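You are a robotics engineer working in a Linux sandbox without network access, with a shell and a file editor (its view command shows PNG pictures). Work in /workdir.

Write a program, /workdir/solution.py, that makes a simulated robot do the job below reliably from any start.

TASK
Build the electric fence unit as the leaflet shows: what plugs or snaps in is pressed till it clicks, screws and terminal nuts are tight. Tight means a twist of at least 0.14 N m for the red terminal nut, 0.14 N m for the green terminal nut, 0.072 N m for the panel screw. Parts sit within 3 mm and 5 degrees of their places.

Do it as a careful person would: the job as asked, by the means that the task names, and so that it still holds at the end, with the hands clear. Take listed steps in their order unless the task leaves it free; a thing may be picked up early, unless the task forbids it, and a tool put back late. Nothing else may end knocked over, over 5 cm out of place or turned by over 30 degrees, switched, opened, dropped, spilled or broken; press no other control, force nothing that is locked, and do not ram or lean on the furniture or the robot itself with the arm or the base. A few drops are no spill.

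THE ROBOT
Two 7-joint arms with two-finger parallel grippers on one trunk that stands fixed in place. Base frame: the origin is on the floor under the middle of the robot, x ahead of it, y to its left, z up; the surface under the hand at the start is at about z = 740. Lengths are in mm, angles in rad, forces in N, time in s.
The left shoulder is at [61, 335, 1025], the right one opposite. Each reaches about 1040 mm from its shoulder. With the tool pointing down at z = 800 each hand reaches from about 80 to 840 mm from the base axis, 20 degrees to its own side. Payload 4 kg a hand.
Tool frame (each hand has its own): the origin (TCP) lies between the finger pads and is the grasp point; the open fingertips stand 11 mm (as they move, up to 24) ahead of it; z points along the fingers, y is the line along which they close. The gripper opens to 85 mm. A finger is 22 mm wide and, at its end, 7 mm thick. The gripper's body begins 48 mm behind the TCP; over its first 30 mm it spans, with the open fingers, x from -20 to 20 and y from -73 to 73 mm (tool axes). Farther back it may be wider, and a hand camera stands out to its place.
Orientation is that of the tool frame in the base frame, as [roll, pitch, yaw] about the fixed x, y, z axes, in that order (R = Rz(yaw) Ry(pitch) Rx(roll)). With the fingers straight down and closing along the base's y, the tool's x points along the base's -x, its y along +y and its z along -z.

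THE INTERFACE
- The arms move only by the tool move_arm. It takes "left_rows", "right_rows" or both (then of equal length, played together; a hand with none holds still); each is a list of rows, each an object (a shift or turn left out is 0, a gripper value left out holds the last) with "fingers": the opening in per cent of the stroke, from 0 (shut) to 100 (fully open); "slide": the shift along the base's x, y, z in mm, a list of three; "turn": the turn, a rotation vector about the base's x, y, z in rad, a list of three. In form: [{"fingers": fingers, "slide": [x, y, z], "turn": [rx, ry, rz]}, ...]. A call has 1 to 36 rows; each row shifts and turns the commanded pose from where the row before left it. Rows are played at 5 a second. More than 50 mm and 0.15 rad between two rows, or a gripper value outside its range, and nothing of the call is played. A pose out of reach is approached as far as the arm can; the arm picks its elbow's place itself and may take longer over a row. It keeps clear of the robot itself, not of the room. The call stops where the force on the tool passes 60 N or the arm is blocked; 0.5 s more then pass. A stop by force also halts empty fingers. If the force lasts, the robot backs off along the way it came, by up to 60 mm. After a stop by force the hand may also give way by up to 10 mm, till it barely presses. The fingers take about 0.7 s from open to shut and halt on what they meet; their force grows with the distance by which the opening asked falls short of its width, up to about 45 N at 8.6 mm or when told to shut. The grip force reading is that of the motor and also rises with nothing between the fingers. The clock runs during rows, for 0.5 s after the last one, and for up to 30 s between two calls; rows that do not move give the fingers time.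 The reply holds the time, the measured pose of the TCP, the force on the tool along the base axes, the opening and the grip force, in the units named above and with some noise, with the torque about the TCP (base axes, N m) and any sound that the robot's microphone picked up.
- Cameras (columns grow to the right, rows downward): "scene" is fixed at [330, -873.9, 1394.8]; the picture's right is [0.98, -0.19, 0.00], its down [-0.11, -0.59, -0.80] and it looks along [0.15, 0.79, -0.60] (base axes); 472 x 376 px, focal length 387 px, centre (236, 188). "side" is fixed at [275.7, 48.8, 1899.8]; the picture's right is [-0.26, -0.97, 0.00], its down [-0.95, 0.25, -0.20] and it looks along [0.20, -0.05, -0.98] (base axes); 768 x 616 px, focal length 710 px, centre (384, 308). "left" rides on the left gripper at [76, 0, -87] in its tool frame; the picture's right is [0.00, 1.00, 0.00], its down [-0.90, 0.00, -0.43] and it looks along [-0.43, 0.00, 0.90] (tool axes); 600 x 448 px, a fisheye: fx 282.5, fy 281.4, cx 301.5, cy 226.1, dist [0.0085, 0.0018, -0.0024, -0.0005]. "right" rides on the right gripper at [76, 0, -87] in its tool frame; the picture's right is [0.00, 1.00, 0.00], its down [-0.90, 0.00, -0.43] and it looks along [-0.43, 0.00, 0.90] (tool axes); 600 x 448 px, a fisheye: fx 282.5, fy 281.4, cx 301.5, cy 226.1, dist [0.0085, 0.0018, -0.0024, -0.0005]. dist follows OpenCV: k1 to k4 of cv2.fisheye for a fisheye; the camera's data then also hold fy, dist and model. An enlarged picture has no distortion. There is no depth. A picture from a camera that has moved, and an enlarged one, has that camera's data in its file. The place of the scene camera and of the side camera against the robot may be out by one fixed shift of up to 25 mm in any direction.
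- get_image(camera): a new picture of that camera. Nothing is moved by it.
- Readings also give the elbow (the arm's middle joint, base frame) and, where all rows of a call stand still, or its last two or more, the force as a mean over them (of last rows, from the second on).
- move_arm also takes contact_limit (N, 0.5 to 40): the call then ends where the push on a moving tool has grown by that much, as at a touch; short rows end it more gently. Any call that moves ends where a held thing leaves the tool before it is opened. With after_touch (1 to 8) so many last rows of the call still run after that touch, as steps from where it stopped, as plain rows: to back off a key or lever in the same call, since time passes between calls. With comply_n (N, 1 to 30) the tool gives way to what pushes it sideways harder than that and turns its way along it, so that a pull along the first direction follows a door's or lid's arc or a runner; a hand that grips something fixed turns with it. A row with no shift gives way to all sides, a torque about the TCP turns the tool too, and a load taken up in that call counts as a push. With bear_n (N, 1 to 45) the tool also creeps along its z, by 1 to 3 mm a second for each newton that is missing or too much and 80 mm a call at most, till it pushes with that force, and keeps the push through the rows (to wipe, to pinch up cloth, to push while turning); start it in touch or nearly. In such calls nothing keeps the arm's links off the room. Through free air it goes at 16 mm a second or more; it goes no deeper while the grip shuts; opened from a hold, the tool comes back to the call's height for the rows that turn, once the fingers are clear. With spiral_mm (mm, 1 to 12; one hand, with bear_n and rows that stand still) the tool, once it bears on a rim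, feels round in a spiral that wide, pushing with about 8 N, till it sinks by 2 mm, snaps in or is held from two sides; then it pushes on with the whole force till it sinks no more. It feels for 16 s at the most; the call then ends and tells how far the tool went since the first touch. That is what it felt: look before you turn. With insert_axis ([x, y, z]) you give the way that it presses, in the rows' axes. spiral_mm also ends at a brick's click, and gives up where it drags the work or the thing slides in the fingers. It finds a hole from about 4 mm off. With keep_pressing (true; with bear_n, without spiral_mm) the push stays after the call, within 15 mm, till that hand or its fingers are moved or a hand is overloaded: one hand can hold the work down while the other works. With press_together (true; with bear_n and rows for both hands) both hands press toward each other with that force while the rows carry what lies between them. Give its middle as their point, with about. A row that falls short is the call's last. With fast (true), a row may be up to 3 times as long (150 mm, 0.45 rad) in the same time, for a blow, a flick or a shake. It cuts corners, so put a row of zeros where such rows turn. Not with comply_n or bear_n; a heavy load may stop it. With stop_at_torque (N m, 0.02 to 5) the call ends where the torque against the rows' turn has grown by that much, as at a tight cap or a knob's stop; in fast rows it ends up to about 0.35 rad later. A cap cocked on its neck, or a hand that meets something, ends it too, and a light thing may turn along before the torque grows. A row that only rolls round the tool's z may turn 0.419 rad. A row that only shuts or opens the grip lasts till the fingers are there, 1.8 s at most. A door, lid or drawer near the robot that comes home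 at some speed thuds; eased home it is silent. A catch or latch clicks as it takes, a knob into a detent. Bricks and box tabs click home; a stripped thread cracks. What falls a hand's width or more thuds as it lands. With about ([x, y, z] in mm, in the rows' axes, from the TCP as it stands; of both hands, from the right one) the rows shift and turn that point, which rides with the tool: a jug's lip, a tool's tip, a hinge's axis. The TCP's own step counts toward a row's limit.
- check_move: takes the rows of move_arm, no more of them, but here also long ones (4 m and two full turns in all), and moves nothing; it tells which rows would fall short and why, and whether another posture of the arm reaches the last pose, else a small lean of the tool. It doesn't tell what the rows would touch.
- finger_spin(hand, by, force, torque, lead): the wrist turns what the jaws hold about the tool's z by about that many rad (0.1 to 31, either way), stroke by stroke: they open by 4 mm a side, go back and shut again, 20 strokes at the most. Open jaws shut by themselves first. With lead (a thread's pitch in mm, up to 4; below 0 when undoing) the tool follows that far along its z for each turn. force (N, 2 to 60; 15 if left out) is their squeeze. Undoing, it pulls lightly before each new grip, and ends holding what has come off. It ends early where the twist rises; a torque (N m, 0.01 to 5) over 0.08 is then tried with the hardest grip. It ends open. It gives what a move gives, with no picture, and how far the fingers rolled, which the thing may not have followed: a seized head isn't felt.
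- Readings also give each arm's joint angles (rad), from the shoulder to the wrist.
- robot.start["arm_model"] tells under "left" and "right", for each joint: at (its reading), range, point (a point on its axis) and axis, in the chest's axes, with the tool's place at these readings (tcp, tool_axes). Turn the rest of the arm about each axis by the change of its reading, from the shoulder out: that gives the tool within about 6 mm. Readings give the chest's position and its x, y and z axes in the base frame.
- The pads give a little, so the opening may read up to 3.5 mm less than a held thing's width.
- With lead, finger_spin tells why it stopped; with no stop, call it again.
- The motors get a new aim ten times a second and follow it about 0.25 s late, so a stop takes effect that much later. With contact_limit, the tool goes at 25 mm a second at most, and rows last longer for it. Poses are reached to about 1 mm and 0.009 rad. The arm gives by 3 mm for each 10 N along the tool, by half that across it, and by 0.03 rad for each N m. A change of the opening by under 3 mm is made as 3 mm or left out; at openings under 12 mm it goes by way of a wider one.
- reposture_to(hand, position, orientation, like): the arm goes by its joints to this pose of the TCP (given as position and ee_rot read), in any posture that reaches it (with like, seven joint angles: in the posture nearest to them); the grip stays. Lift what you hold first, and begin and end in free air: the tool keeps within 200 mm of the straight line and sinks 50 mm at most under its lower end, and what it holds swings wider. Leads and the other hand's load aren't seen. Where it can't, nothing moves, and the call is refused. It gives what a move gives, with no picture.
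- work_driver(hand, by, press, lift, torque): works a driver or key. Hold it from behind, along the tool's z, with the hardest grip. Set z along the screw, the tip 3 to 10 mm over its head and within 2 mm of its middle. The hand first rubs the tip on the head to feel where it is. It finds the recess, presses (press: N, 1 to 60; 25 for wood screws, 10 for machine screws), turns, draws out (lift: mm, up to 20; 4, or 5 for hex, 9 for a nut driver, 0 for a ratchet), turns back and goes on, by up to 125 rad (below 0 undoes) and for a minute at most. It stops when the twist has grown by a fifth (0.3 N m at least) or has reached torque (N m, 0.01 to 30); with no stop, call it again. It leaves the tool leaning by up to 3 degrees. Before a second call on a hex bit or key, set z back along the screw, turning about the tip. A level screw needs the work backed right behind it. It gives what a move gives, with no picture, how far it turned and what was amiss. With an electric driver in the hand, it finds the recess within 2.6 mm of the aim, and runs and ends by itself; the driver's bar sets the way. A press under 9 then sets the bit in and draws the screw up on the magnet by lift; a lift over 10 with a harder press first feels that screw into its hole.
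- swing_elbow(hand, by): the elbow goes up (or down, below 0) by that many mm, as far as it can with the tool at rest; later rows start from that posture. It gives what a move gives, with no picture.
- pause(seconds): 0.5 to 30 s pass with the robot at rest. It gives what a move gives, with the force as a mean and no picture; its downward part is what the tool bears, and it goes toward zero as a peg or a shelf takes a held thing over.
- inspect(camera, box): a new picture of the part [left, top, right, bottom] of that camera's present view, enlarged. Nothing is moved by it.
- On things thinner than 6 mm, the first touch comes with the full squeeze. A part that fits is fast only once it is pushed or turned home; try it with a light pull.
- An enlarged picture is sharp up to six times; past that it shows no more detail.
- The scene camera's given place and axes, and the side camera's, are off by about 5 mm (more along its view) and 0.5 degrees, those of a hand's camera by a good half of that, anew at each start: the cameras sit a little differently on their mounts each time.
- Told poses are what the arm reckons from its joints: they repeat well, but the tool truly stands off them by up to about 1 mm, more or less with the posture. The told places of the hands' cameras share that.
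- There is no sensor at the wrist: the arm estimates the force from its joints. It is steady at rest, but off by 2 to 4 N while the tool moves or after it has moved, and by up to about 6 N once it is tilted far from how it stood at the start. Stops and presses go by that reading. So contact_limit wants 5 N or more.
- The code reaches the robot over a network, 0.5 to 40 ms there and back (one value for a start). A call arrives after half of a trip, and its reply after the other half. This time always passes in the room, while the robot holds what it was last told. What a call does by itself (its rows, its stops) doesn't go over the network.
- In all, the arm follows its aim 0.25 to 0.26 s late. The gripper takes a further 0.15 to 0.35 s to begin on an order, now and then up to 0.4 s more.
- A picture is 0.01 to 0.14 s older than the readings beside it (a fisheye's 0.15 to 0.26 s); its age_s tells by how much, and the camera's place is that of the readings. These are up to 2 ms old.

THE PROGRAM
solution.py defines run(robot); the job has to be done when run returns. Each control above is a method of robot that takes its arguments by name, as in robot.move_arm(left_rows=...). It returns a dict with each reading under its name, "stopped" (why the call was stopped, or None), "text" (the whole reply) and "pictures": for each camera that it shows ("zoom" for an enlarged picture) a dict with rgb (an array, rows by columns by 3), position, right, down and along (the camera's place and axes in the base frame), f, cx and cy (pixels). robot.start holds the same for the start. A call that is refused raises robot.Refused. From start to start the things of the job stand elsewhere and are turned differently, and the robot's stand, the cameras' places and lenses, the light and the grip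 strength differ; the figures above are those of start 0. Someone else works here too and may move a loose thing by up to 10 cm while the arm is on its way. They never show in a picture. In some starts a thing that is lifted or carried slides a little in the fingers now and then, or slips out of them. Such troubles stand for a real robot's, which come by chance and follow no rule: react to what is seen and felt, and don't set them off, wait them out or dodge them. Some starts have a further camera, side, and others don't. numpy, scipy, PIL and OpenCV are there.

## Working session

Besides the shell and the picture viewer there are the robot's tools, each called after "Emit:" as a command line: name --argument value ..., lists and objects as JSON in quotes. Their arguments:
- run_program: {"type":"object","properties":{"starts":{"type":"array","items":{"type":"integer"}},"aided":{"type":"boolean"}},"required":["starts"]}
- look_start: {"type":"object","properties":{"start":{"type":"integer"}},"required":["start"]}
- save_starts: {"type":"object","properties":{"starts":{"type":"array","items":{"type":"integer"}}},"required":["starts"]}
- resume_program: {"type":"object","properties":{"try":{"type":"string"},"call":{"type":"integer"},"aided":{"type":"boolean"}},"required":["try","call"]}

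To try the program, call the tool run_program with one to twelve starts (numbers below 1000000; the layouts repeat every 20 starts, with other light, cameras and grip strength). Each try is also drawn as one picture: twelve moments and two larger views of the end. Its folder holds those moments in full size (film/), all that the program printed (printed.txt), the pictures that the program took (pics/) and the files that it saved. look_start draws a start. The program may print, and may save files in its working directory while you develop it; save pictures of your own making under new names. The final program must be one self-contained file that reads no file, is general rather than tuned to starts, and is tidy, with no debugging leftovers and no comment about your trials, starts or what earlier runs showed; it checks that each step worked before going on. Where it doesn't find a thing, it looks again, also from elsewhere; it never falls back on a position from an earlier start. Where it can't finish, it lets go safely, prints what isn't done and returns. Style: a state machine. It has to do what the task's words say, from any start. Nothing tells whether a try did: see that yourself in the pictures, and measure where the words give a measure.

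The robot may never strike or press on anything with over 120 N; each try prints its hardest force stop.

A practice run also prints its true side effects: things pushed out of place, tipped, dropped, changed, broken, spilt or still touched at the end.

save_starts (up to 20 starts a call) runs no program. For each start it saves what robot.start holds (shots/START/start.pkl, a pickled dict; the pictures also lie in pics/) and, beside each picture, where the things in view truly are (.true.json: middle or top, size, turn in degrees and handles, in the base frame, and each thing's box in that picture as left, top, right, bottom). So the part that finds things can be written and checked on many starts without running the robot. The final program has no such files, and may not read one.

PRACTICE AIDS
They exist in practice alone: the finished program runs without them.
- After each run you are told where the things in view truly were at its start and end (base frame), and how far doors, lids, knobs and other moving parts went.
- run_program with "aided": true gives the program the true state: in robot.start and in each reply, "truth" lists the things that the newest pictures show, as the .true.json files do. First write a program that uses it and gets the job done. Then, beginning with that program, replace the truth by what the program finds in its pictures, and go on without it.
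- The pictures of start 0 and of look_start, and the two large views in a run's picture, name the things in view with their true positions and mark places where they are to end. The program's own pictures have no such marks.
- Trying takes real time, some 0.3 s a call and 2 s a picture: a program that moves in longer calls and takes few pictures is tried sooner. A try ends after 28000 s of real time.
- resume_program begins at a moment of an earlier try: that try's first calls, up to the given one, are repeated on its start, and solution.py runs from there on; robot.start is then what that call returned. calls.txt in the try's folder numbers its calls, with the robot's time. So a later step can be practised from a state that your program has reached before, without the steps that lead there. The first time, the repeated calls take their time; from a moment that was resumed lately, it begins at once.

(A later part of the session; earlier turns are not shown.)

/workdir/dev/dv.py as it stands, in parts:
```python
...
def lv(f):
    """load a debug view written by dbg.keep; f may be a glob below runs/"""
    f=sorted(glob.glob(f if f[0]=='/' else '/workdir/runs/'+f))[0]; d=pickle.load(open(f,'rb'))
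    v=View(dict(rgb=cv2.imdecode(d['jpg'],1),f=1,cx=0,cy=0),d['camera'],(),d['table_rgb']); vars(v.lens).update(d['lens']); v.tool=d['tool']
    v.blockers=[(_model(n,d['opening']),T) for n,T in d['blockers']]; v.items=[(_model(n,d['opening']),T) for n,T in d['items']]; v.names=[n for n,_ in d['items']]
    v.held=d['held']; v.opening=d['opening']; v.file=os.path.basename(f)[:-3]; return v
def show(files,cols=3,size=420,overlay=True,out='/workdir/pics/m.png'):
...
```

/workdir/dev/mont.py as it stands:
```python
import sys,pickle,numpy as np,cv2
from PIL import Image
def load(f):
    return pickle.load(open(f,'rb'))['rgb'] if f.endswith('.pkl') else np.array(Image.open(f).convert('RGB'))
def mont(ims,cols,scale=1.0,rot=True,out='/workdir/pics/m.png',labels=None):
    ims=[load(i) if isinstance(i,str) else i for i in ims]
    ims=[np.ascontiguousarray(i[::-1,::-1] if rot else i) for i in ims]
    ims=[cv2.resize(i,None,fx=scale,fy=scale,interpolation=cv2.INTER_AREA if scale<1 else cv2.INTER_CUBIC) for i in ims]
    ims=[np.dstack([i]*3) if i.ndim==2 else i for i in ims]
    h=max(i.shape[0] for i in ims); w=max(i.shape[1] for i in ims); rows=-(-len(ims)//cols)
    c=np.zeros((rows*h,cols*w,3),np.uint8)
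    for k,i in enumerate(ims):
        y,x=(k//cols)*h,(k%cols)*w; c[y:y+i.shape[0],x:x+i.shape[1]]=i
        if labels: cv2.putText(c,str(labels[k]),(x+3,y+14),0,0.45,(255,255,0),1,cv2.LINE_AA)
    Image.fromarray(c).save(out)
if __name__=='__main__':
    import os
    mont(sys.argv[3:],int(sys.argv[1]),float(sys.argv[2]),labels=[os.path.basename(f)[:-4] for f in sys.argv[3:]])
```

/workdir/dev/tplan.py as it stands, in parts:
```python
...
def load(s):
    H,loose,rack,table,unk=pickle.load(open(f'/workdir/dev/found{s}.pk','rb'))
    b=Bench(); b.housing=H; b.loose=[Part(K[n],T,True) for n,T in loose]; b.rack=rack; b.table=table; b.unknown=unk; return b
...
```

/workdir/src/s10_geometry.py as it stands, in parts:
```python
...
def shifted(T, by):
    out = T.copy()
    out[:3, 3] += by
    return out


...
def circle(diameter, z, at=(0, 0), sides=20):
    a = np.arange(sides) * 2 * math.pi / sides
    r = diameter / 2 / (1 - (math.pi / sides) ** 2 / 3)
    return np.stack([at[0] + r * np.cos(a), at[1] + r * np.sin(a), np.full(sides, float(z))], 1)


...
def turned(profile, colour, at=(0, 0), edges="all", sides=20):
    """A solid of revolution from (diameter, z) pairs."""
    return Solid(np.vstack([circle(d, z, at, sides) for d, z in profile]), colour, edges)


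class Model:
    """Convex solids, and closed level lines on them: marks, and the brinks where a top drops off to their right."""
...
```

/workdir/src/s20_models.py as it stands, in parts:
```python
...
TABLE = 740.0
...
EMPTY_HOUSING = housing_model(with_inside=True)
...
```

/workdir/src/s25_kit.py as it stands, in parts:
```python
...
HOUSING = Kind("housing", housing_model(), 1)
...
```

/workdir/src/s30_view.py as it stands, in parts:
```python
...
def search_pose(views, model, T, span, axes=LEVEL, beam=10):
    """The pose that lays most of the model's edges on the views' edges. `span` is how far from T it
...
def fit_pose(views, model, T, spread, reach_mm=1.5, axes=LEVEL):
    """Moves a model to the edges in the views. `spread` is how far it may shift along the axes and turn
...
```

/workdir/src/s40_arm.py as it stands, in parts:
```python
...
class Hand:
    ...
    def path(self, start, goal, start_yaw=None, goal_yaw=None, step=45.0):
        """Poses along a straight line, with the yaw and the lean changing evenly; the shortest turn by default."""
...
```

```bash
cd /workdir && for r in runs/02[458]_*; do grep -v '^      ~' $r/log.txt | awk '/== align board/{f=1} /== choose siren/{f=0} f' | grep -E "in hand|parent|touch|pressed|verify b" | grep -v == | head -7 | sed "s|^|$r |"; done; ls runs/028_start66/*board* runs/028_start82/*board* | head -40
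```

```text
runs/024_start20 366   in hand [-0.24  0.2   0.12] size cue 0.36 turn [-0.   -0.02  0.05] 0.88
runs/024_start20 366   parent [-0.34  0.04 -0.28] -0.16 0.88
runs/024_start20 373   touch -0.7 True
runs/024_start20 375   pressed -0.8 0 [ 0.27 -0.07 -0.85]
runs/024_start20 379   parent [-0.16 -0.03 -0.33] -0.14 0.83
runs/024_start20 379   verify board [ 0.41 -0.01 -0.53] [ 0.07  0.06 -0.06] 0.84
runs/024_start23 257   in hand [-0.83  0.12 -0.4 ] size cue 0.35 turn [ 0.1   0.05 -0.01] 0.83
runs/024_start23 257   parent [ 0.01  0.23 -0.15] -0.07 1.0
runs/024_start23 266   touch -0.2 True
runs/024_start23 267   pressed -0.2 0 [ 0.22  0.08 -0.2 ]
runs/024_start23 272   parent [ 0.13 -0.12 -0.47] -0.08 1.0
runs/024_start23 272   verify board [-0.27  0.32 -0.54] [ 0.06  0.   -0.42] 0.85
runs/024_start30 242   in hand [ 0.01 -0.17 -0.13] size cue 0.35 turn [0.01 0.29 0.26] 0.84
runs/024_start30 242   parent [0.15 0.61 0.01] 0.22 0.98
runs/024_start30 249   touch -0.4 True
runs/024_start30 250   pressed -0.5 0 [ 1.03  0.22 -0.55]
runs/024_start30 255   parent [-0.05 -0.13  0.15] 0.25 0.98
runs/024_start30 255   verify board [ 0.52  0.17 -0.4 ] [ 0.07  0.13 -0.04] 0.88
runs/025_start33 445   in hand [-0.32  0.03 -0.34] size cue 0.36 turn [-0.19  0.06 -0.03] 0.89
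runs/025_start33 445   parent [ 0.08  0.57 -0.01] -0.07 0.97
runs/025_start33 455   touch -0.6 True
runs/025_start33 457   pressed -0.7 0 [ 0.5   0.11 -0.73]
runs/025_start33 462   parent [-0.25 -0.21 -0.14] -0.02 0.9
runs/025_start33 462   verify board [ 0.57  0.16 -0.76] [-0.18  0.   -0.17] 0.89
runs/025_start36 411   in hand [-0.52 -0.25 -0.45] size cue 0.36 turn [-0.12 -0.21 -0.01] 0.82
runs/025_start36 411   parent [0.1  0.84 0.09] 0.01 0.93
runs/025_start36 422   touch -0.7 True
runs/025_start36 424   pressed -1.0 0 [ 0.74 -0.12 -1.05]
runs/025_start36 429   parent [ 0.23 -0.06  0.15] 0.05 0.82
runs/025_start36 429   verify board [ 0.89 -0.13 -1.19] [-0.2  -0.05 -0.03] 0.85
runs/025_start39 579   in hand [ 0.1  -0.11 -0.24] size cue 0.35 turn [0.15 0.1  0.08] 0.85
runs/025_start39 579   parent [-0.09  0.16  0.17] -0.28 1.0
runs/025_start39 585   touch -0.6 True
runs/025_start39 587   pressed -0.6 0 [ 0.28  0.09 -0.63]
runs/025_start39 592   parent [ 0.17 -0.73 -0.08] -0.32 1.0
runs/025_start39 592   verify board [ 0.12  0.51 -0.54] [ 0.05 -0.02 -0.39] 0.89
runs/028_start66 270   in hand [-0.12  0.1   0.06] raw 0.1 [ 0.07  0.12 -0.21] 0.84 0.84
runs/028_start66 270   parent [-0.05 -2.68 -0.36] 0.02 0.94
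runs/028_start66 279   touch 6.2 False
runs/028_start66 291   pressed 2.5 -0.7 0 [-5.67 -1.93 -0.71]
runs/028_start66 296   parent [ 0.11  3.69 -0.19] 0.03 0.98
runs/028_start66 296   verify board [-5.95 -5.42 -0.12] [0.08 0.15 0.43] 0.88
runs/028_start66 300   parent [-0.53  0.09  0.29] -0.04 0.86
runs/028_start68 487   in hand [ 0.64  0.07 -3.71] raw -3.8 [ 0.98 -0.21 -0.21] 0.83 0.84
runs/028_start68 487   parent [-0.24  0.11 -0.21] -0.08 0.93
runs/028_start68 493   touch -0.5 True
runs/028_start68 495   pressed 0 -0.6 0 [ 0.53 -0.44 -0.57]
runs/028_start68 500   parent [ 0.65  1.28 -0.44] -0.01 0.88
runs/028_start68 500   verify board [ 0.33 -0.54 -0.58] [0.07 0.05 0.  ] 0.84
runs/028_start69 269   in hand [ 0.31  0.11 -0.09] raw -0.1 [-0.33 -0.15  0.02] 0.85 0.85
runs/028_start69 269   parent [-0.02  0.43 -0.  ] 0.14 0.88
runs/028_start69 277   touch -1.0 True
runs/028_start69 279   pressed 0 -1.1 0 [ 0.45 -0.18 -1.08]
runs/028_start69 284   parent [-0.13  0.26  0.43] 0.08 0.72
runs/028_start69 284   verify board [ 0.58 -0.07 -1.46] [0.08 0.09 0.17] 0.84
runs/028_start71 282   in hand [ 0.04  0.1  -0.05] raw -0.1 [ 0.2   0.06 -0.09] 0.83 0.84
runs/028_start71 282   parent [ 0.04  0.46 -0.13] -0.16 1.0
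runs/028_start71 288   touch -0.5 True
runs/028_start71 290   pressed 0 -0.5 0 [ 0.03 -0.02 -0.49]
runs/028_start71 295   parent [ 0.48  0.27 -0.25] -0.07 0.98
runs/028_start71 295   verify board [-0.3  -0.08 -0.59] [0.03 0.1  0.14] 0.88
runs/028_start72 269   in hand [-0.4 -0.1 -0.1] raw -0.2 [ 0.03 -0.09 -0.17] 0.84 0.84
runs/028_start72 269   parent [ 0.21 -3.14 -0.31] 0.06 0.87
runs/028_start72 277   touch 6.0 False
runs/028_start72 296   pressed 2.5 -1.4 0 [-1.17 -2.1  -1.41]
runs/028_start72 301   parent [-0.19  4.14 -0.22] 0.03 0.86
runs/028_start72 301   verify board [-0.32 -1.65  0.57] [ 0.27 -0.85  1.38] 0.31
runs/028_start72 305   parent [ 0.    0.27 -0.1 ] -0.05 0.88
runs/028_start74 374   in hand [-0.17  0.81 -0.1 ] raw -0.2 [ 0.26  0.03 -0.27] 0.85 0.58
runs/028_start74 379   touch -0.5 True
runs/028_start74 401   in hand [ 0.48 -0.09 -0.32] raw -0.4 [-0.15 -0.09 -0.04] 0.83 0.83
runs/028_start74 401   parent [ 0.22 -0.11 -0.35] -0.01 0.9
runs/028_start74 411   touch -0.3 True
runs/028_start74 412   pressed 0 -0.3 0 [ 0.11  0.15 -0.31]
runs/028_start74 418   parent [-0.51  0.27 -0.09] 0.07 0.79
runs/028_start77 327   in hand [-0.77 -0.02 -0.11] raw -0.2 [-0.1   0.18  0.16] 0.85 0.86
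runs/028_start77 327   parent [-0.13  0.56 -0.06] 0.37 1.0
runs/028_start77 336   touch -0.4 True
runs/028_start77 338   pressed 0 -0.4 0 [ 0.66 -1.12 -0.45]
runs/028_start77 342   parent [-0.38  0.35 -0.18] 0.41 1.0
runs/028_start77 342   verify board [ 0.45 -0.55 -0.61] [ 0.19  0.   -0.05] 0.84
runs/028_start78 278   in hand [ 0.5  -0.01  0.03] raw 0.0 [-0.02 -0.02 -0.09] 0.82 0.82
runs/028_start78 278   parent [-0.02 -0.15 -0.38] -0.14 0.91
runs/028_start78 285   touch -0.8 True
runs/028_start78 287   pressed 0 -0.9 0 [ 0.71 -0.23 -0.92]
runs/028_start78 292   parent [-0.25  0.28 -0.61] -0.08 0.84
runs/028_start78 292   verify board [ 0.51 -0.63 -1.01] [0.05 0.12 0.03] 0.85
runs/028_start81 272   in hand [ 0.3  -0.13 -0.33] raw -0.4 [-0.04  0.2   0.08] 0.83 0.83
runs/028_start81 272   parent [-0.25  0.52 -0.16] 0.24 0.94
runs/028_start81 281   touch -0.7 True
runs/028_start81 282   pressed 0 -0.8 0 [ 0.63  0.17 -0.8 ]
runs/028_start81 288   parent [-0.16  0.22 -0.16] 0.29 0.82
runs/028_start81 288   verify board [ 0.59 -0.49 -0.96] [-0.03  0.02 -0.33] 0.85
runs/028_start82 274   in hand [ 0.26 -0.3  -0.77] raw -1.0 [ 0.1   0.1  -0.05] 0.85 0.85
runs/028_start82 274   parent [ 0.25 -2.38 -0.41] 0.15 0.85
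runs/028_start82 280   touch 5.7 False
runs/028_start82 292   pressed 2.5 -2.8 0 [ 2.72 -2.01 -2.76]
runs/028_start82 297   parent [-0.3   4.35 -0.41] 0.24 0.81
runs/028_start82 297   verify board [ 6.27 -1.26 -1.22] [-0.07  0.81 -0.05] 0.29
runs/028_start82 301   parent [0.03 0.16 0.15] 0.17 0.84
runs/028_start66/v071_sight_board.vw
runs/028_start66/v072_hover_board.vw
runs/028_start66/v073_held_board.vw
runs/028_start66/v074_parent_board.vw
runs/028_start66/v075_parent_board.vw
runs/028_start66/v076_parent_board.vw
runs/028_start66/v077_parent_board.vw
runs/028_start66/v078_verify_board.vw
runs/028_start66/v079_parent_board.vw
runs/028_start66/v080_parent_board.vw
runs/028_start66/v081_verify_board.vw
runs/028_start66/v082_parent_board.vw
runs/028_start66/v083_parent_board.vw
runs/028_start66/v084_verify_board.vw
runs/028_start66/v085_hover_board.vw
runs/028_start66/v086_search_board.vw
runs/028_start66/v087_search_board.vw
runs/028_start66/v088_search_board.vw
runs/028_start66/v089_search_board.vw
runs/028_start66/v090_survey_board.vw
runs/028_start66/v091_survey_board.vw
runs/028_start66/v092_survey_board.vw
runs/028_start66/v093_survey_board.vw
runs/028_start66/v094_survey_board.vw
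runs/028_start66/v095_survey_board.vw
runs/028_start66/v096_survey_board.vw
runs/028_start66/v097_survey_board.vw
runs/028_start66/v098_survey_board.vw
runs/028_start66/v099_survey_board.vw
runs/028_start66/v100_survey_board.vw
runs/028_start66/v101_survey_board.vw
runs/028_start66/v102_survey_board.vw
runs/028_start66/v103_survey_board.vw
runs/028_start66/v104_survey_board.vw
runs/028_start66/v105_survey_board.vw
runs/028_start66/v106_survey_board.vw
runs/028_start66/v107_survey_board.vw
runs/028_start66/v108_survey_board.vw
runs/028_start66/v109_survey_board.vw
runs/028_start66/v110_survey_board.vw
```

```bash
cd /workdir/dev && python3 -c "
from dv import *
import glob
fs=[sorted(glob.glob(f'/workdir/runs/028_start{s}/v*_parent_board.vw'))[0] for s in (66,72,82,69)]
show(fs,2,700)
"
```

```text
(no output)
```

View /workdir/pics/m.png

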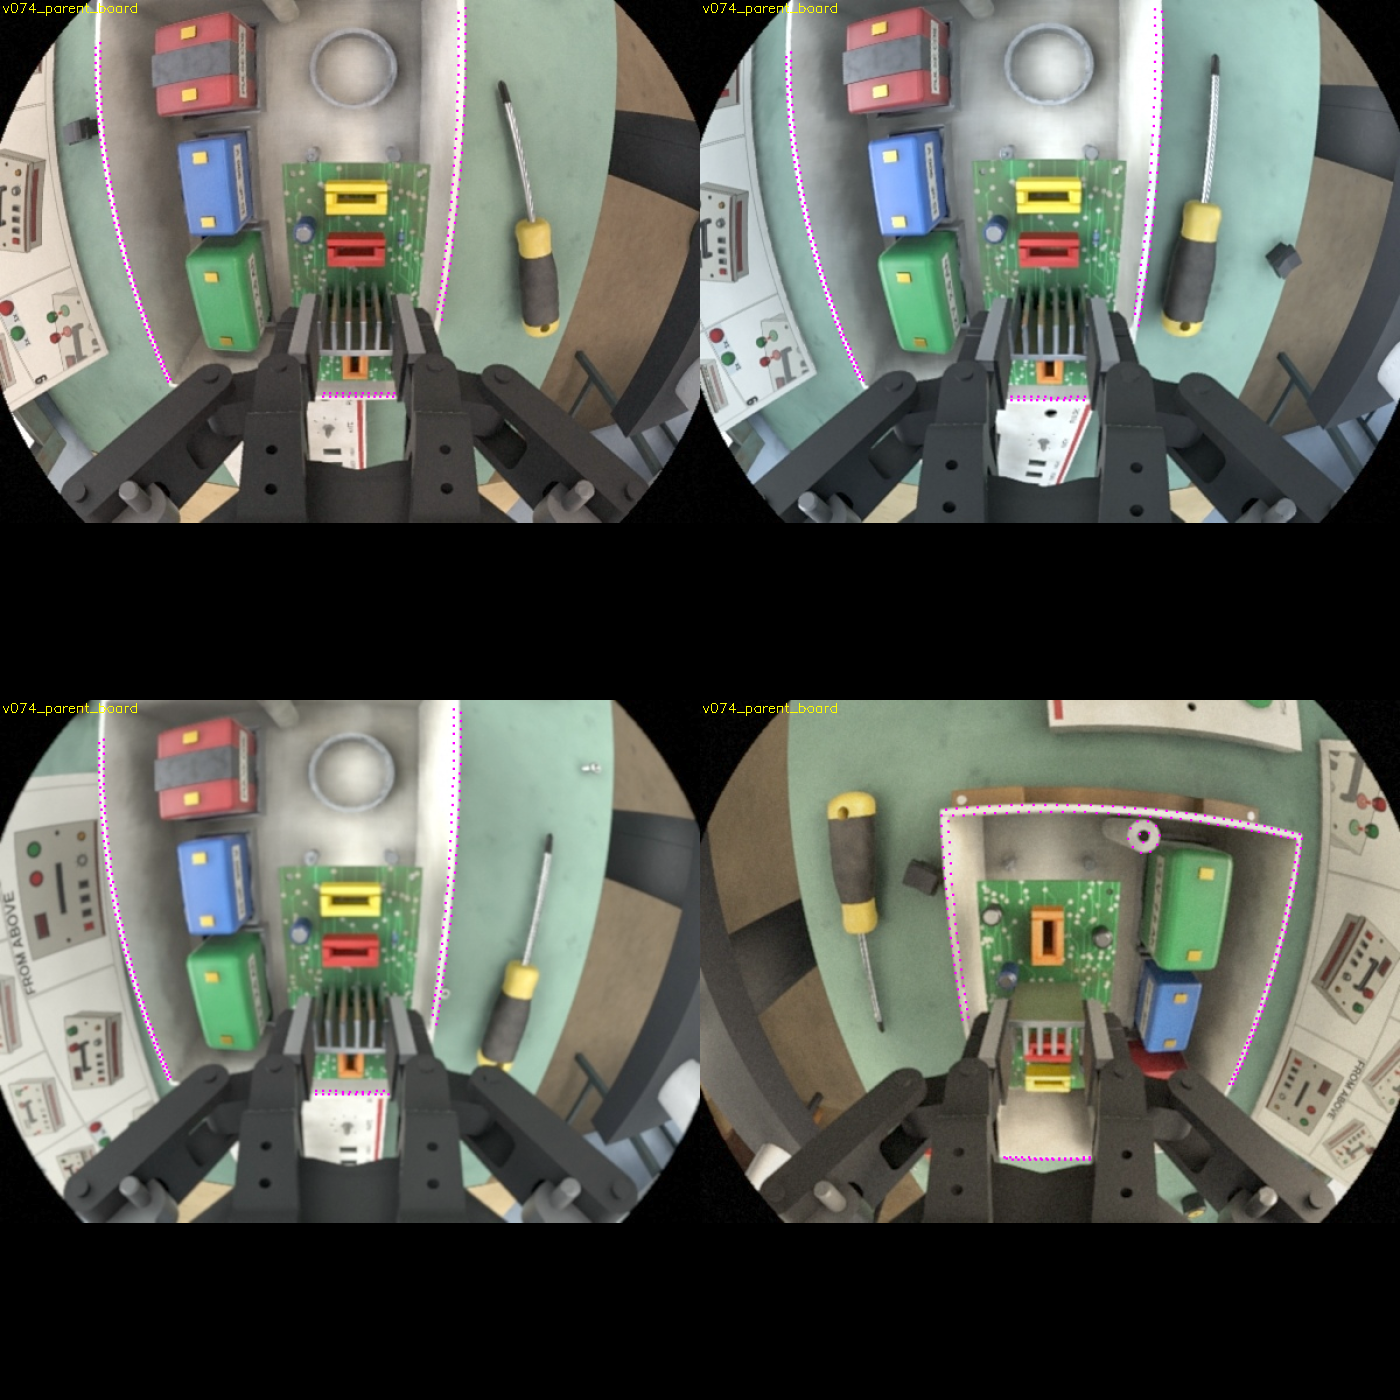

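```bash
cd /workdir/dev && cat > tpar.py <<'EOF'
from dv import *
import re
def cases(parent='housing'):
    for r in sorted(glob.glob('/workdir/runs/02[458]_*')):
        if not os.path.exists(r+'/log.txt'): continue
        L=[l for l in open(r+'/log.txt') if not l.startswith('   ')]
        notes=[];st=''
        for l in L:
            if ' == ' in l: st=l.split('== ')[1].strip()
            if '  parent ' in l: notes.append((st,[float(x) for x in re.findall(r'-?\d+\.?\d*',l.split('parent')[1])]))
        fs=sorted(glob.glob(r+'/v*_parent_*.vw'))
        for k,(st,n) in enumerate(notes):
            if 2*k+1>=len(fs): break
            d=pickle.load(open(fs[2*k],'rb'))
            if d['items'][0][0]==parent: yield r[-7:],st,n,fs[2*k],fs[2*k+1]
if __name__=='__main__':
    RING=Model([turned([(1,0),(1,1)],'any',edges='none')],[circle(d,22.6,(-40,-68)) for d in (43.3,49.5)])
    for r,st,n,f,g in cases():
        v=lv(f); T1=v.items[0][1]; T0=shifted(T1,-np.array(n[:3])); T0[2,3]=TABLE
        out=[]
        for model,span,sp in ((HOUSING.model,(1.5,1.5,0,0.006),1.0),(EMPTY_HOUSING,(1.5,1.5,0,0.006),1.0),(EMPTY_HOUSING,(5,5,0,0.02),2)):
            T=search_pose([v],model,T0,span); T,sh=fit_pose([v],model,T,(sp,sp,0.5,0.002,0.002,0.006))
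            out.append(f'{(T-T0)[:2,3].round(1)} {sh:.2f}')
        print(r,f'{st:20s}',np.round(n[:2],1),n[-1],'|',' | '.join(out))
EOF
python3 tpar.py 2>&1 | grep -E "align|start(66|72|82)"
```

```text
start20 align transformer    [-3.  -0.2] 0.74 | [-0.  -0.2] 0.63 | [-0.2  0.1] 0.64 | [-0.2  0.2] 0.65
start20 align capacitor      [-0.2  0.1] 0.79 | [-0.2  0.1] 0.80 | [-0.2  0.1] 0.81 | [-0.2  0.1] 0.81
start20 align battery        [-0.1 -0.1] 0.77 | [-0.1 -0.1] 0.77 | [-0.1  0.5] 0.79 | [-0.1  0.5] 0.79
start20 align board          [-0.3  0. ] 0.88 | [-0.3  0.2] 0.88 | [-0.3  0.7] 0.76 | [-0.3  0.7] 0.76
start20 align siren          [0.2 0.6] 0.83 | [0.2 0.6] 0.83 | [0.3 0.6] 0.75 | [0.3 0.6] 0.75
start23 align transformer    [-0.2  0.5] 1.0 | [-0.2  0.4] 1.00 | [-0.2  0.6] 0.89 | [-0.2  0.6] 0.89
start23 align capacitor      [ 0.  -0.2] 1.0 | [ 0.  -0.2] 1.00 | [ 0.  -0.2] 0.94 | [ 0.  -0.2] 0.94
start23 align battery        [-0.1 -0.8] 0.99 | [-0.1 -0.7] 0.99 | [-0.1 -0.5] 0.91 | [-0.1 -0.5] 0.91
start23 align board          [0.  0.2] 1.0 | [0.  0.2] 1.00 | [0.  0.3] 0.82 | [0.  0.3] 0.82
start23 align siren          [-0.2  0.6] 1.0 | [-0.1  0.6] 1.00 | [-0.1  0.7] 0.87 | [-0.1  0.7] 0.87
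start30 align transformer    [0.5 0.2] 0.87 | [0.4 0.2] 0.88 | [0.3 0.4] 0.75 | [0.3 0.4] 0.73
start30 align capacitor      [-0.2  0.8] 0.85 | [-0.1  0.8] 0.85 | [-0.2  0.9] 0.84 | [-0.2  0.9] 0.83
start30 align battery        [-0.4 -1.1] 0.99 | [-0.4 -1.1] 0.99 | [-0.5 -1.3] 0.95 | [-0.5 -1.3] 0.95
start30 align board          [0.2 0.6] 0.98 | [0.2 0.6] 0.99 | [0.2 0.7] 0.79 | [0.2 0.7] 0.80
start30 align siren          [0.4 0. ] 0.99 | [0.4 0. ] 0.99 | [0.5 0.1] 0.88 | [0.5 0.1] 0.88
start33 align transformer    [-0.4  0. ] 0.87 | [-0.4  0.1] 0.86 | [-0.4 -0.2] 0.84 | [-0.4 -0.2] 0.84
start33 align capacitor      [-0.4 -0.2] 0.93 | [-0.4 -0.2] 0.93 | [-0.4 -0.2] 0.89 | [-0.4 -0.2] 0.90
start33 align battery        [-0.1  0.3] 0.85 | [-0.1  0.3] 0.85 | [-0.1  0.7] 0.82 | [-0.1  0.7] 0.82
start33 align board          [0.1 0.6] 0.97 | [0.1 0.6] 0.96 | [0.1 0.5] 0.83 | [0.1 0.5] 0.83
start33 align siren          [ 0.8 -0.6] 0.92 | [ 0.8 -0.7] 0.92 | [ 0.9 -0.6] 0.84 | [ 0.9 -0.6] 0.83
start36 align transformer    [0.1 0.4] 0.8 | [0.1 0.5] 0.80 | [0.1 0.2] 0.85 | [0.1 0.2] 0.85
start36 align capacitor      [ 0.2 -0.4] 0.91 | [ 0.2 -0.4] 0.91 | [ 0.1 -0.3] 0.89 | [ 0.2 -0.3] 0.89
start36 align battery        [ 0.4 -0.5] 0.9 | [ 0.4 -0.4] 0.90 | [0.4 0.2] 0.84 | [0.4 0.2] 0.84
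start36 align board          [0.1 0.8] 0.93 | [0.1 0.8] 0.93 | [0.2 0.8] 0.84 | [0.2 0.8] 0.84
start36 align siren          [ 0.1 -0.4] 0.98 | [ 0.1 -0.4] 0.99 | [ 0.3 -0.4] 0.86 | [ 0.3 -0.4] 0.86
start39 align transformer    [0.4 0.5] 1.0 | [0.4 0.4] 1.00 | [0.3 0.9] 0.91 | [0.4 0.9] 0.91
start39 align capacitor      [-0.2 -0.2] 0.95 | [-0.3 -0.2] 0.94 | [-0.2 -0.2] 0.92 | [-0.2 -0.2] 0.92
start39 align battery        [-0.6 -0.5] 0.79 | [-0.6 -0.4] 0.79 | [-0.5 -0.1] 0.76 | [-0.5 -0.1] 0.76
start39 align board          [-0.1  0.2] 1.0 | [-0.1  0.3] 1.00 | [-0.1  0.1] 0.81 | [-0.1  0.1] 0.82
start39 align siren          [ 0.6 -0.1] 0.95 | [ 0.5 -0.1] 0.95 | [ 0.5 -0.1] 0.87 | [ 0.5 -0.1] 0.87
start66 align transformer    [ 0.1 -1.2] 0.78 | [ 0.1 -1.3] 0.78 | [ 0.1 -0.7] 0.66 | [ 0.1 -0.7] 0.66
start66 verify transformer   [-0.6  0.7] 0.71 | [-0.7  0.7] 0.70 | [-0.6  0.5] 0.60 | [-0.6  0.6] 0.60
start66 align capacitor      [0.5 0. ] 0.86 | [ 0.5 -0. ] 0.86 | [0.4 0.1] 0.85 | [0.4 0.1] 0.84
start66 verify capacitor     [ 0.6 -0.1] 0.97 | [ 0.6 -0.1] 0.96 | [ 0.7 -0.1] 0.87 | [ 0.7 -0.1] 0.87
start66 align battery        [-0.6  0. ] 0.99 | [-0.6 -0. ] 0.98 | [-0.5  0.3] 0.93 | [-0.5  0.3] 0.93
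start66 verify battery       [ 0.1 -0.2] 0.93 | [ 0.1 -0.4] 0.92 | [0.2 0.3] 0.84 | [0.3 0.3] 0.85
start66 align board          [-0.  -2.7] 0.94 | [-0.1  0.1] 0.98 | [-0.   0.7] 0.82 | [-0.   0.7] 0.82
start66 verify board         [0.1 3.7] 0.98 | [0.1 3.5] 0.91 | [0.2 3.5] 0.82 | [0.2 3.7] 0.88
start66 verify board         [-0.5  0.1] 0.86 | [-0.6  0.1] 0.85 | [-0.5  0.2] 0.83 | [-0.5  0.2] 0.82
start66 verify board         [ 0.3 -0.4] 0.96 | [ 0.3 -0.5] 0.96 | [ 0.4 -0.4] 0.92 | [ 0.4 -0.4] 0.93
start68 align transformer    [ 0.3 -0.1] 0.89 | [ 0.3 -0.1] 0.86 | [0.3 0.2] 0.78 | [0.3 0.2] 0.77
start68 align capacitor      [-0.1 -0.4] 0.9 | [-0.1 -0.5] 0.90 | [-0.1 -0.5] 0.90 | [-0.1 -0.5] 0.91
start68 align battery        [-0.2 -0.1] 0.91 | [-0.2 -0.1] 0.90 | [-0.2  0.2] 0.85 | [-0.2  0.3] 0.85
start68 align board          [-0.2  0.1] 0.93 | [-0.2  0. ] 0.93 | [-0.2  0.6] 0.81 | [-0.2  0.6] 0.81
start68 align siren          [-0.1 -1. ] 0.95 | [-0.1 -1. ] 0.95 | [-0. -1.] 0.80 | [-0. -1.] 0.80
start69 align transformer    [ 0.4 -0.3] 0.75 | [ 0.4 -0.4] 0.76 | [ 0.4 -0.4] 0.73 | [ 0.4 -0.3] 0.73
start69 align capacitor      [-1.2  0.3] 0.78 | [-1.3  0.4] 0.78 | [-1.3  0.6] 0.76 | [-1.3  0.5] 0.77
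start69 align battery        [-0.6  0. ] 0.77 | [-0.6  0. ] 0.77 | [-0.5  0.7] 0.76 | [-0.5  0.6] 0.76
start69 align board          [-0.   0.4] 0.88 | [-0.   0.5] 0.89 | [0.  0.4] 0.80 | [0.  0.4] 0.80
start69 align siren          [ 0.9 -1.4] 0.92 | [ 0.9 -1.5] 0.92 | [ 1.  -1.4] 0.81 | [ 1.  -1.4] 0.81
start71 align transformer    [0.2 0.1] 0.97 | [0.2 0.1] 0.97 | [0.2 0.6] 0.86 | [0.2 0.6] 0.87
start71 align capacitor      [ 0.1 -0.3] 1.0 | [ 0.1 -0.3] 1.00 | [ 0.1 -0.4] 0.96 | [ 0.1 -0.4] 0.95
start71 align battery        [-0.6 -0.6] 1.0 | [-0.6 -0.7] 1.00 | [-0.5 -0.2] 0.94 | [-0.5 -0.2] 0.94
start71 align board          [0.  0.5] 1.0 | [0.  0.5] 0.99 | [0.1 0.5] 0.81 | [0.1 0.5] 0.81
start71 align siren          [ 0.  -0.3] 0.95 | [ 0.  -0.3] 0.94 | [ 0.2 -0.3] 0.86 | [ 0.2 -0.3] 0.87
start72 align transformer    [-1.  -0.9] 0.67 | [-1.1 -1. ] 0.66 | [-1.1 -0.5] 0.64 | [-1.1 -0.6] 0.64
start72 verify transformer   [0.1 0.4] 0.71 | [-0.   0.3] 0.70 | [-0.1  0.5] 0.64 | [-0.   0.6] 0.64
start72 align capacitor      [0.9 0.4] 0.84 | [0.9 0.4] 0.84 | [0.9 0.4] 0.81 | [0.9 0.4] 0.80
start72 verify capacitor     [-0.2  0.1] 0.82 | [-0.3  0.1] 0.82 | [-0.3  0.1] 0.76 | [-0.3  0.1] 0.76
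start72 align battery        [ 0.2 -0.7] 0.8 | [ 0.2 -0.7] 0.79 | [ 0.3 -0.1] 0.74 | [0.3 0.1] 0.72
start72 verify battery       [-0.2  0.1] 0.85 | [-0.2  0. ] 0.83 | [-0.2  0.6] 0.83 | [-0.2  0.6] 0.83
start72 align board          [ 0.2 -3.1] 0.87 | [ 0.2 -0.4] 0.86 | [0.3 0.7] 0.77 | [0.3 0.7] 0.77
start72 verify board         [-0.2  4.1] 0.86 | [-0.2  1.1] 0.63 | [-0.2  1.1] 0.58 | [-0.1  4.1] 0.79
start72 verify board         [0.  0.3] 0.88 | [-0.   0.3] 0.89 | [0.  0.3] 0.84 | [0.  0.3] 0.84
start72 verify board         [-0.1 -0.2] 0.86 | [-0.1 -0.3] 0.86 | [-0.  -0.3] 0.81 | [-0.  -0.2] 0.81
start72 align siren          [-0.5 -0.8] 0.93 | [-0.6 -0.8] 0.92 | [-0.4 -0.7] 0.87 | [-0.4 -0.7] 0.87
start72 verify siren         [-0.2 -0.2] 0.81 | [-0.2 -0.3] 0.80 | [-0.2 -0.3] 0.73 | [-0.2 -0.3] 0.73
start74 align transformer    [-1.   0.9] 0.77 | [-1.   0.9] 0.77 | [-1.   1.1] 0.73 | [-1.   1.1] 0.73
start74 align capacitor      [-0.1  0.1] 0.79 | [-0.1  0.1] 0.79 | [-0.1  0.2] 0.81 | [-0.1  0.2] 0.81
start74 align battery        [ 0.9 -1. ] 0.74 | [ 0.9 -1.1] 0.74 | [ 0.9 -0.9] 0.75 | [ 0.9 -0.9] 0.75
start74 align board          [ 0.2 -0.1] 0.9 | [ 0.2 -0.3] 0.91 | [0.3 0.2] 0.78 | [0.3 0.2] 0.78
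start74 align siren          [-0.8  0.2] 0.85 | [-0.8  0.1] 0.86 | [-0.7  0.2] 0.80 | [-0.7  0.2] 0.81
start77 align transformer    [-0.2 -0.6] 0.97 | [-0.2 -0.6] 0.97 | [-0.3 -0.4] 0.88 | [-0.3 -0.5] 0.88
start77 align capacitor      [-0.2 -0.1] 0.89 | [-0.2 -0.1] 0.89 | [-0.3 -0.1] 0.87 | [-0.3 -0.1] 0.87
start77 align battery        [ 0.4 -0.8] 1.0 | [ 0.4 -0.8] 1.00 | [ 0.4 -0.2] 0.89 | [ 0.4 -0.2] 0.89
start77 align board          [-0.1  0.6] 1.0 | [-0.1  0.6] 1.00 | [-0.1  0.7] 0.80 | [-0.1  0.7] 0.80
start77 align siren          [ 1.4 -1.6] 0.98 | [ 1.4 -1.6] 0.99 | [ 1.4 -1.7] 0.87 | [ 1.5 -1.7] 0.88
start78 align transformer    [-0.   0.7] 0.98 | [-0.   0.7] 0.97 | [-0.1  0.6] 0.89 | [-0.1  0.6] 0.89
start78 align capacitor      [-0.4 -0.2] 0.98 | [-0.5 -0.2] 0.97 | [-0.5 -0.2] 0.94 | [-0.5 -0.2] 0.94
start78 align battery        [-0. -1.] 0.84 | [-0. -1.] 0.84 | [ 0.  -0.7] 0.81 | [ 0.  -0.7] 0.82
start78 align board          [-0.  -0.2] 0.91 | [-0.  -0.4] 0.92 | [0.  0.2] 0.78 | [0.  0.2] 0.78
start78 align siren          [0.9 0.6] 0.99 | [0.9 0.5] 1.00 | [0.9 0.6] 0.88 | [0.9 0.6] 0.89
start81 align transformer    [-0.7  0.3] 0.66 | [-0.8  0.3] 0.66 | [-0.9  0.6] 0.70 | [-0.9  0.5] 0.69
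start81 align capacitor      [-0.4 -0.9] 0.73 | [-0.5 -0.9] 0.74 | [-0.5 -0.9] 0.76 | [-0.5 -0.9] 0.76
start81 align battery        [ 1.3 -0.5] 0.85 | [ 1.3 -0.4] 0.85 | [ 1.3 -0.1] 0.83 | [ 1.3 -0.1] 0.83
start81 align board          [-0.2  0.5] 0.94 | [-0.2  0.6] 0.94 | [-0.2  0.8] 0.78 | [-0.2  0.8] 0.78
start81 align siren          [-0.3 -0.4] 0.89 | [-0.3 -0.4] 0.88 | [-0.2 -0.3] 0.80 | [-0.2 -0.3] 0.80
start82 align transformer    [-0.7 -0.6] 0.63 | [-0.8 -0.6] 0.63 | [-0.7 -0.3] 0.57 | [-0.8 -0.3] 0.57
start82 verify transformer   [-0.3 -0.1] 0.67 | [-0.4 -0.1] 0.66 | [-0.4  0.2] 0.60 | [-0.4  0.2] 0.60
start82 align capacitor      [0.5 0.7] 0.93 | [0.5 0.7] 0.92 | [0.4 0.7] 0.90 | [0.4 0.7] 0.90
start82 verify capacitor     [-0.2 -0.2] 0.91 | [-0.2 -0.2] 0.91 | [-0.2 -0.2] 0.86 | [-0.2 -0.2] 0.86
start82 align battery        [ 1.2 -1.1] 0.76 | [ 1.2 -1. ] 0.76 | [1.3 0. ] 0.68 | [1.3 0.1] 0.67
start82 verify battery       [-0.4 -0.5] 0.7 | [-0.4 -0.7] 0.70 | [-0.3 -0.3] 0.63 | [-0.3 -0.2] 0.63
start82 align board          [ 0.2 -2.4] 0.85 | [ 0.2 -1.8] 0.85 | [0.4 1.5] 0.74 | [0.3 1.8] 0.74
start82 verify board         [-0.3  4.4] 0.81 | [-0.2  1.3] 0.63 | [-0.4  1.4] 0.55 | [-0.2  4.4] 0.75
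start82 verify board         [0.  0.2] 0.84 | [0.  0.2] 0.83 | [0.2 0.2] 0.77 | [0.2 0.2] 0.78
start82 verify board         [ 0.1 -0.5] 0.81 | [ 0.  -0.6] 0.81 | [ 0.2 -0.6] 0.80 | [ 0.2 -0.5] 0.81
```

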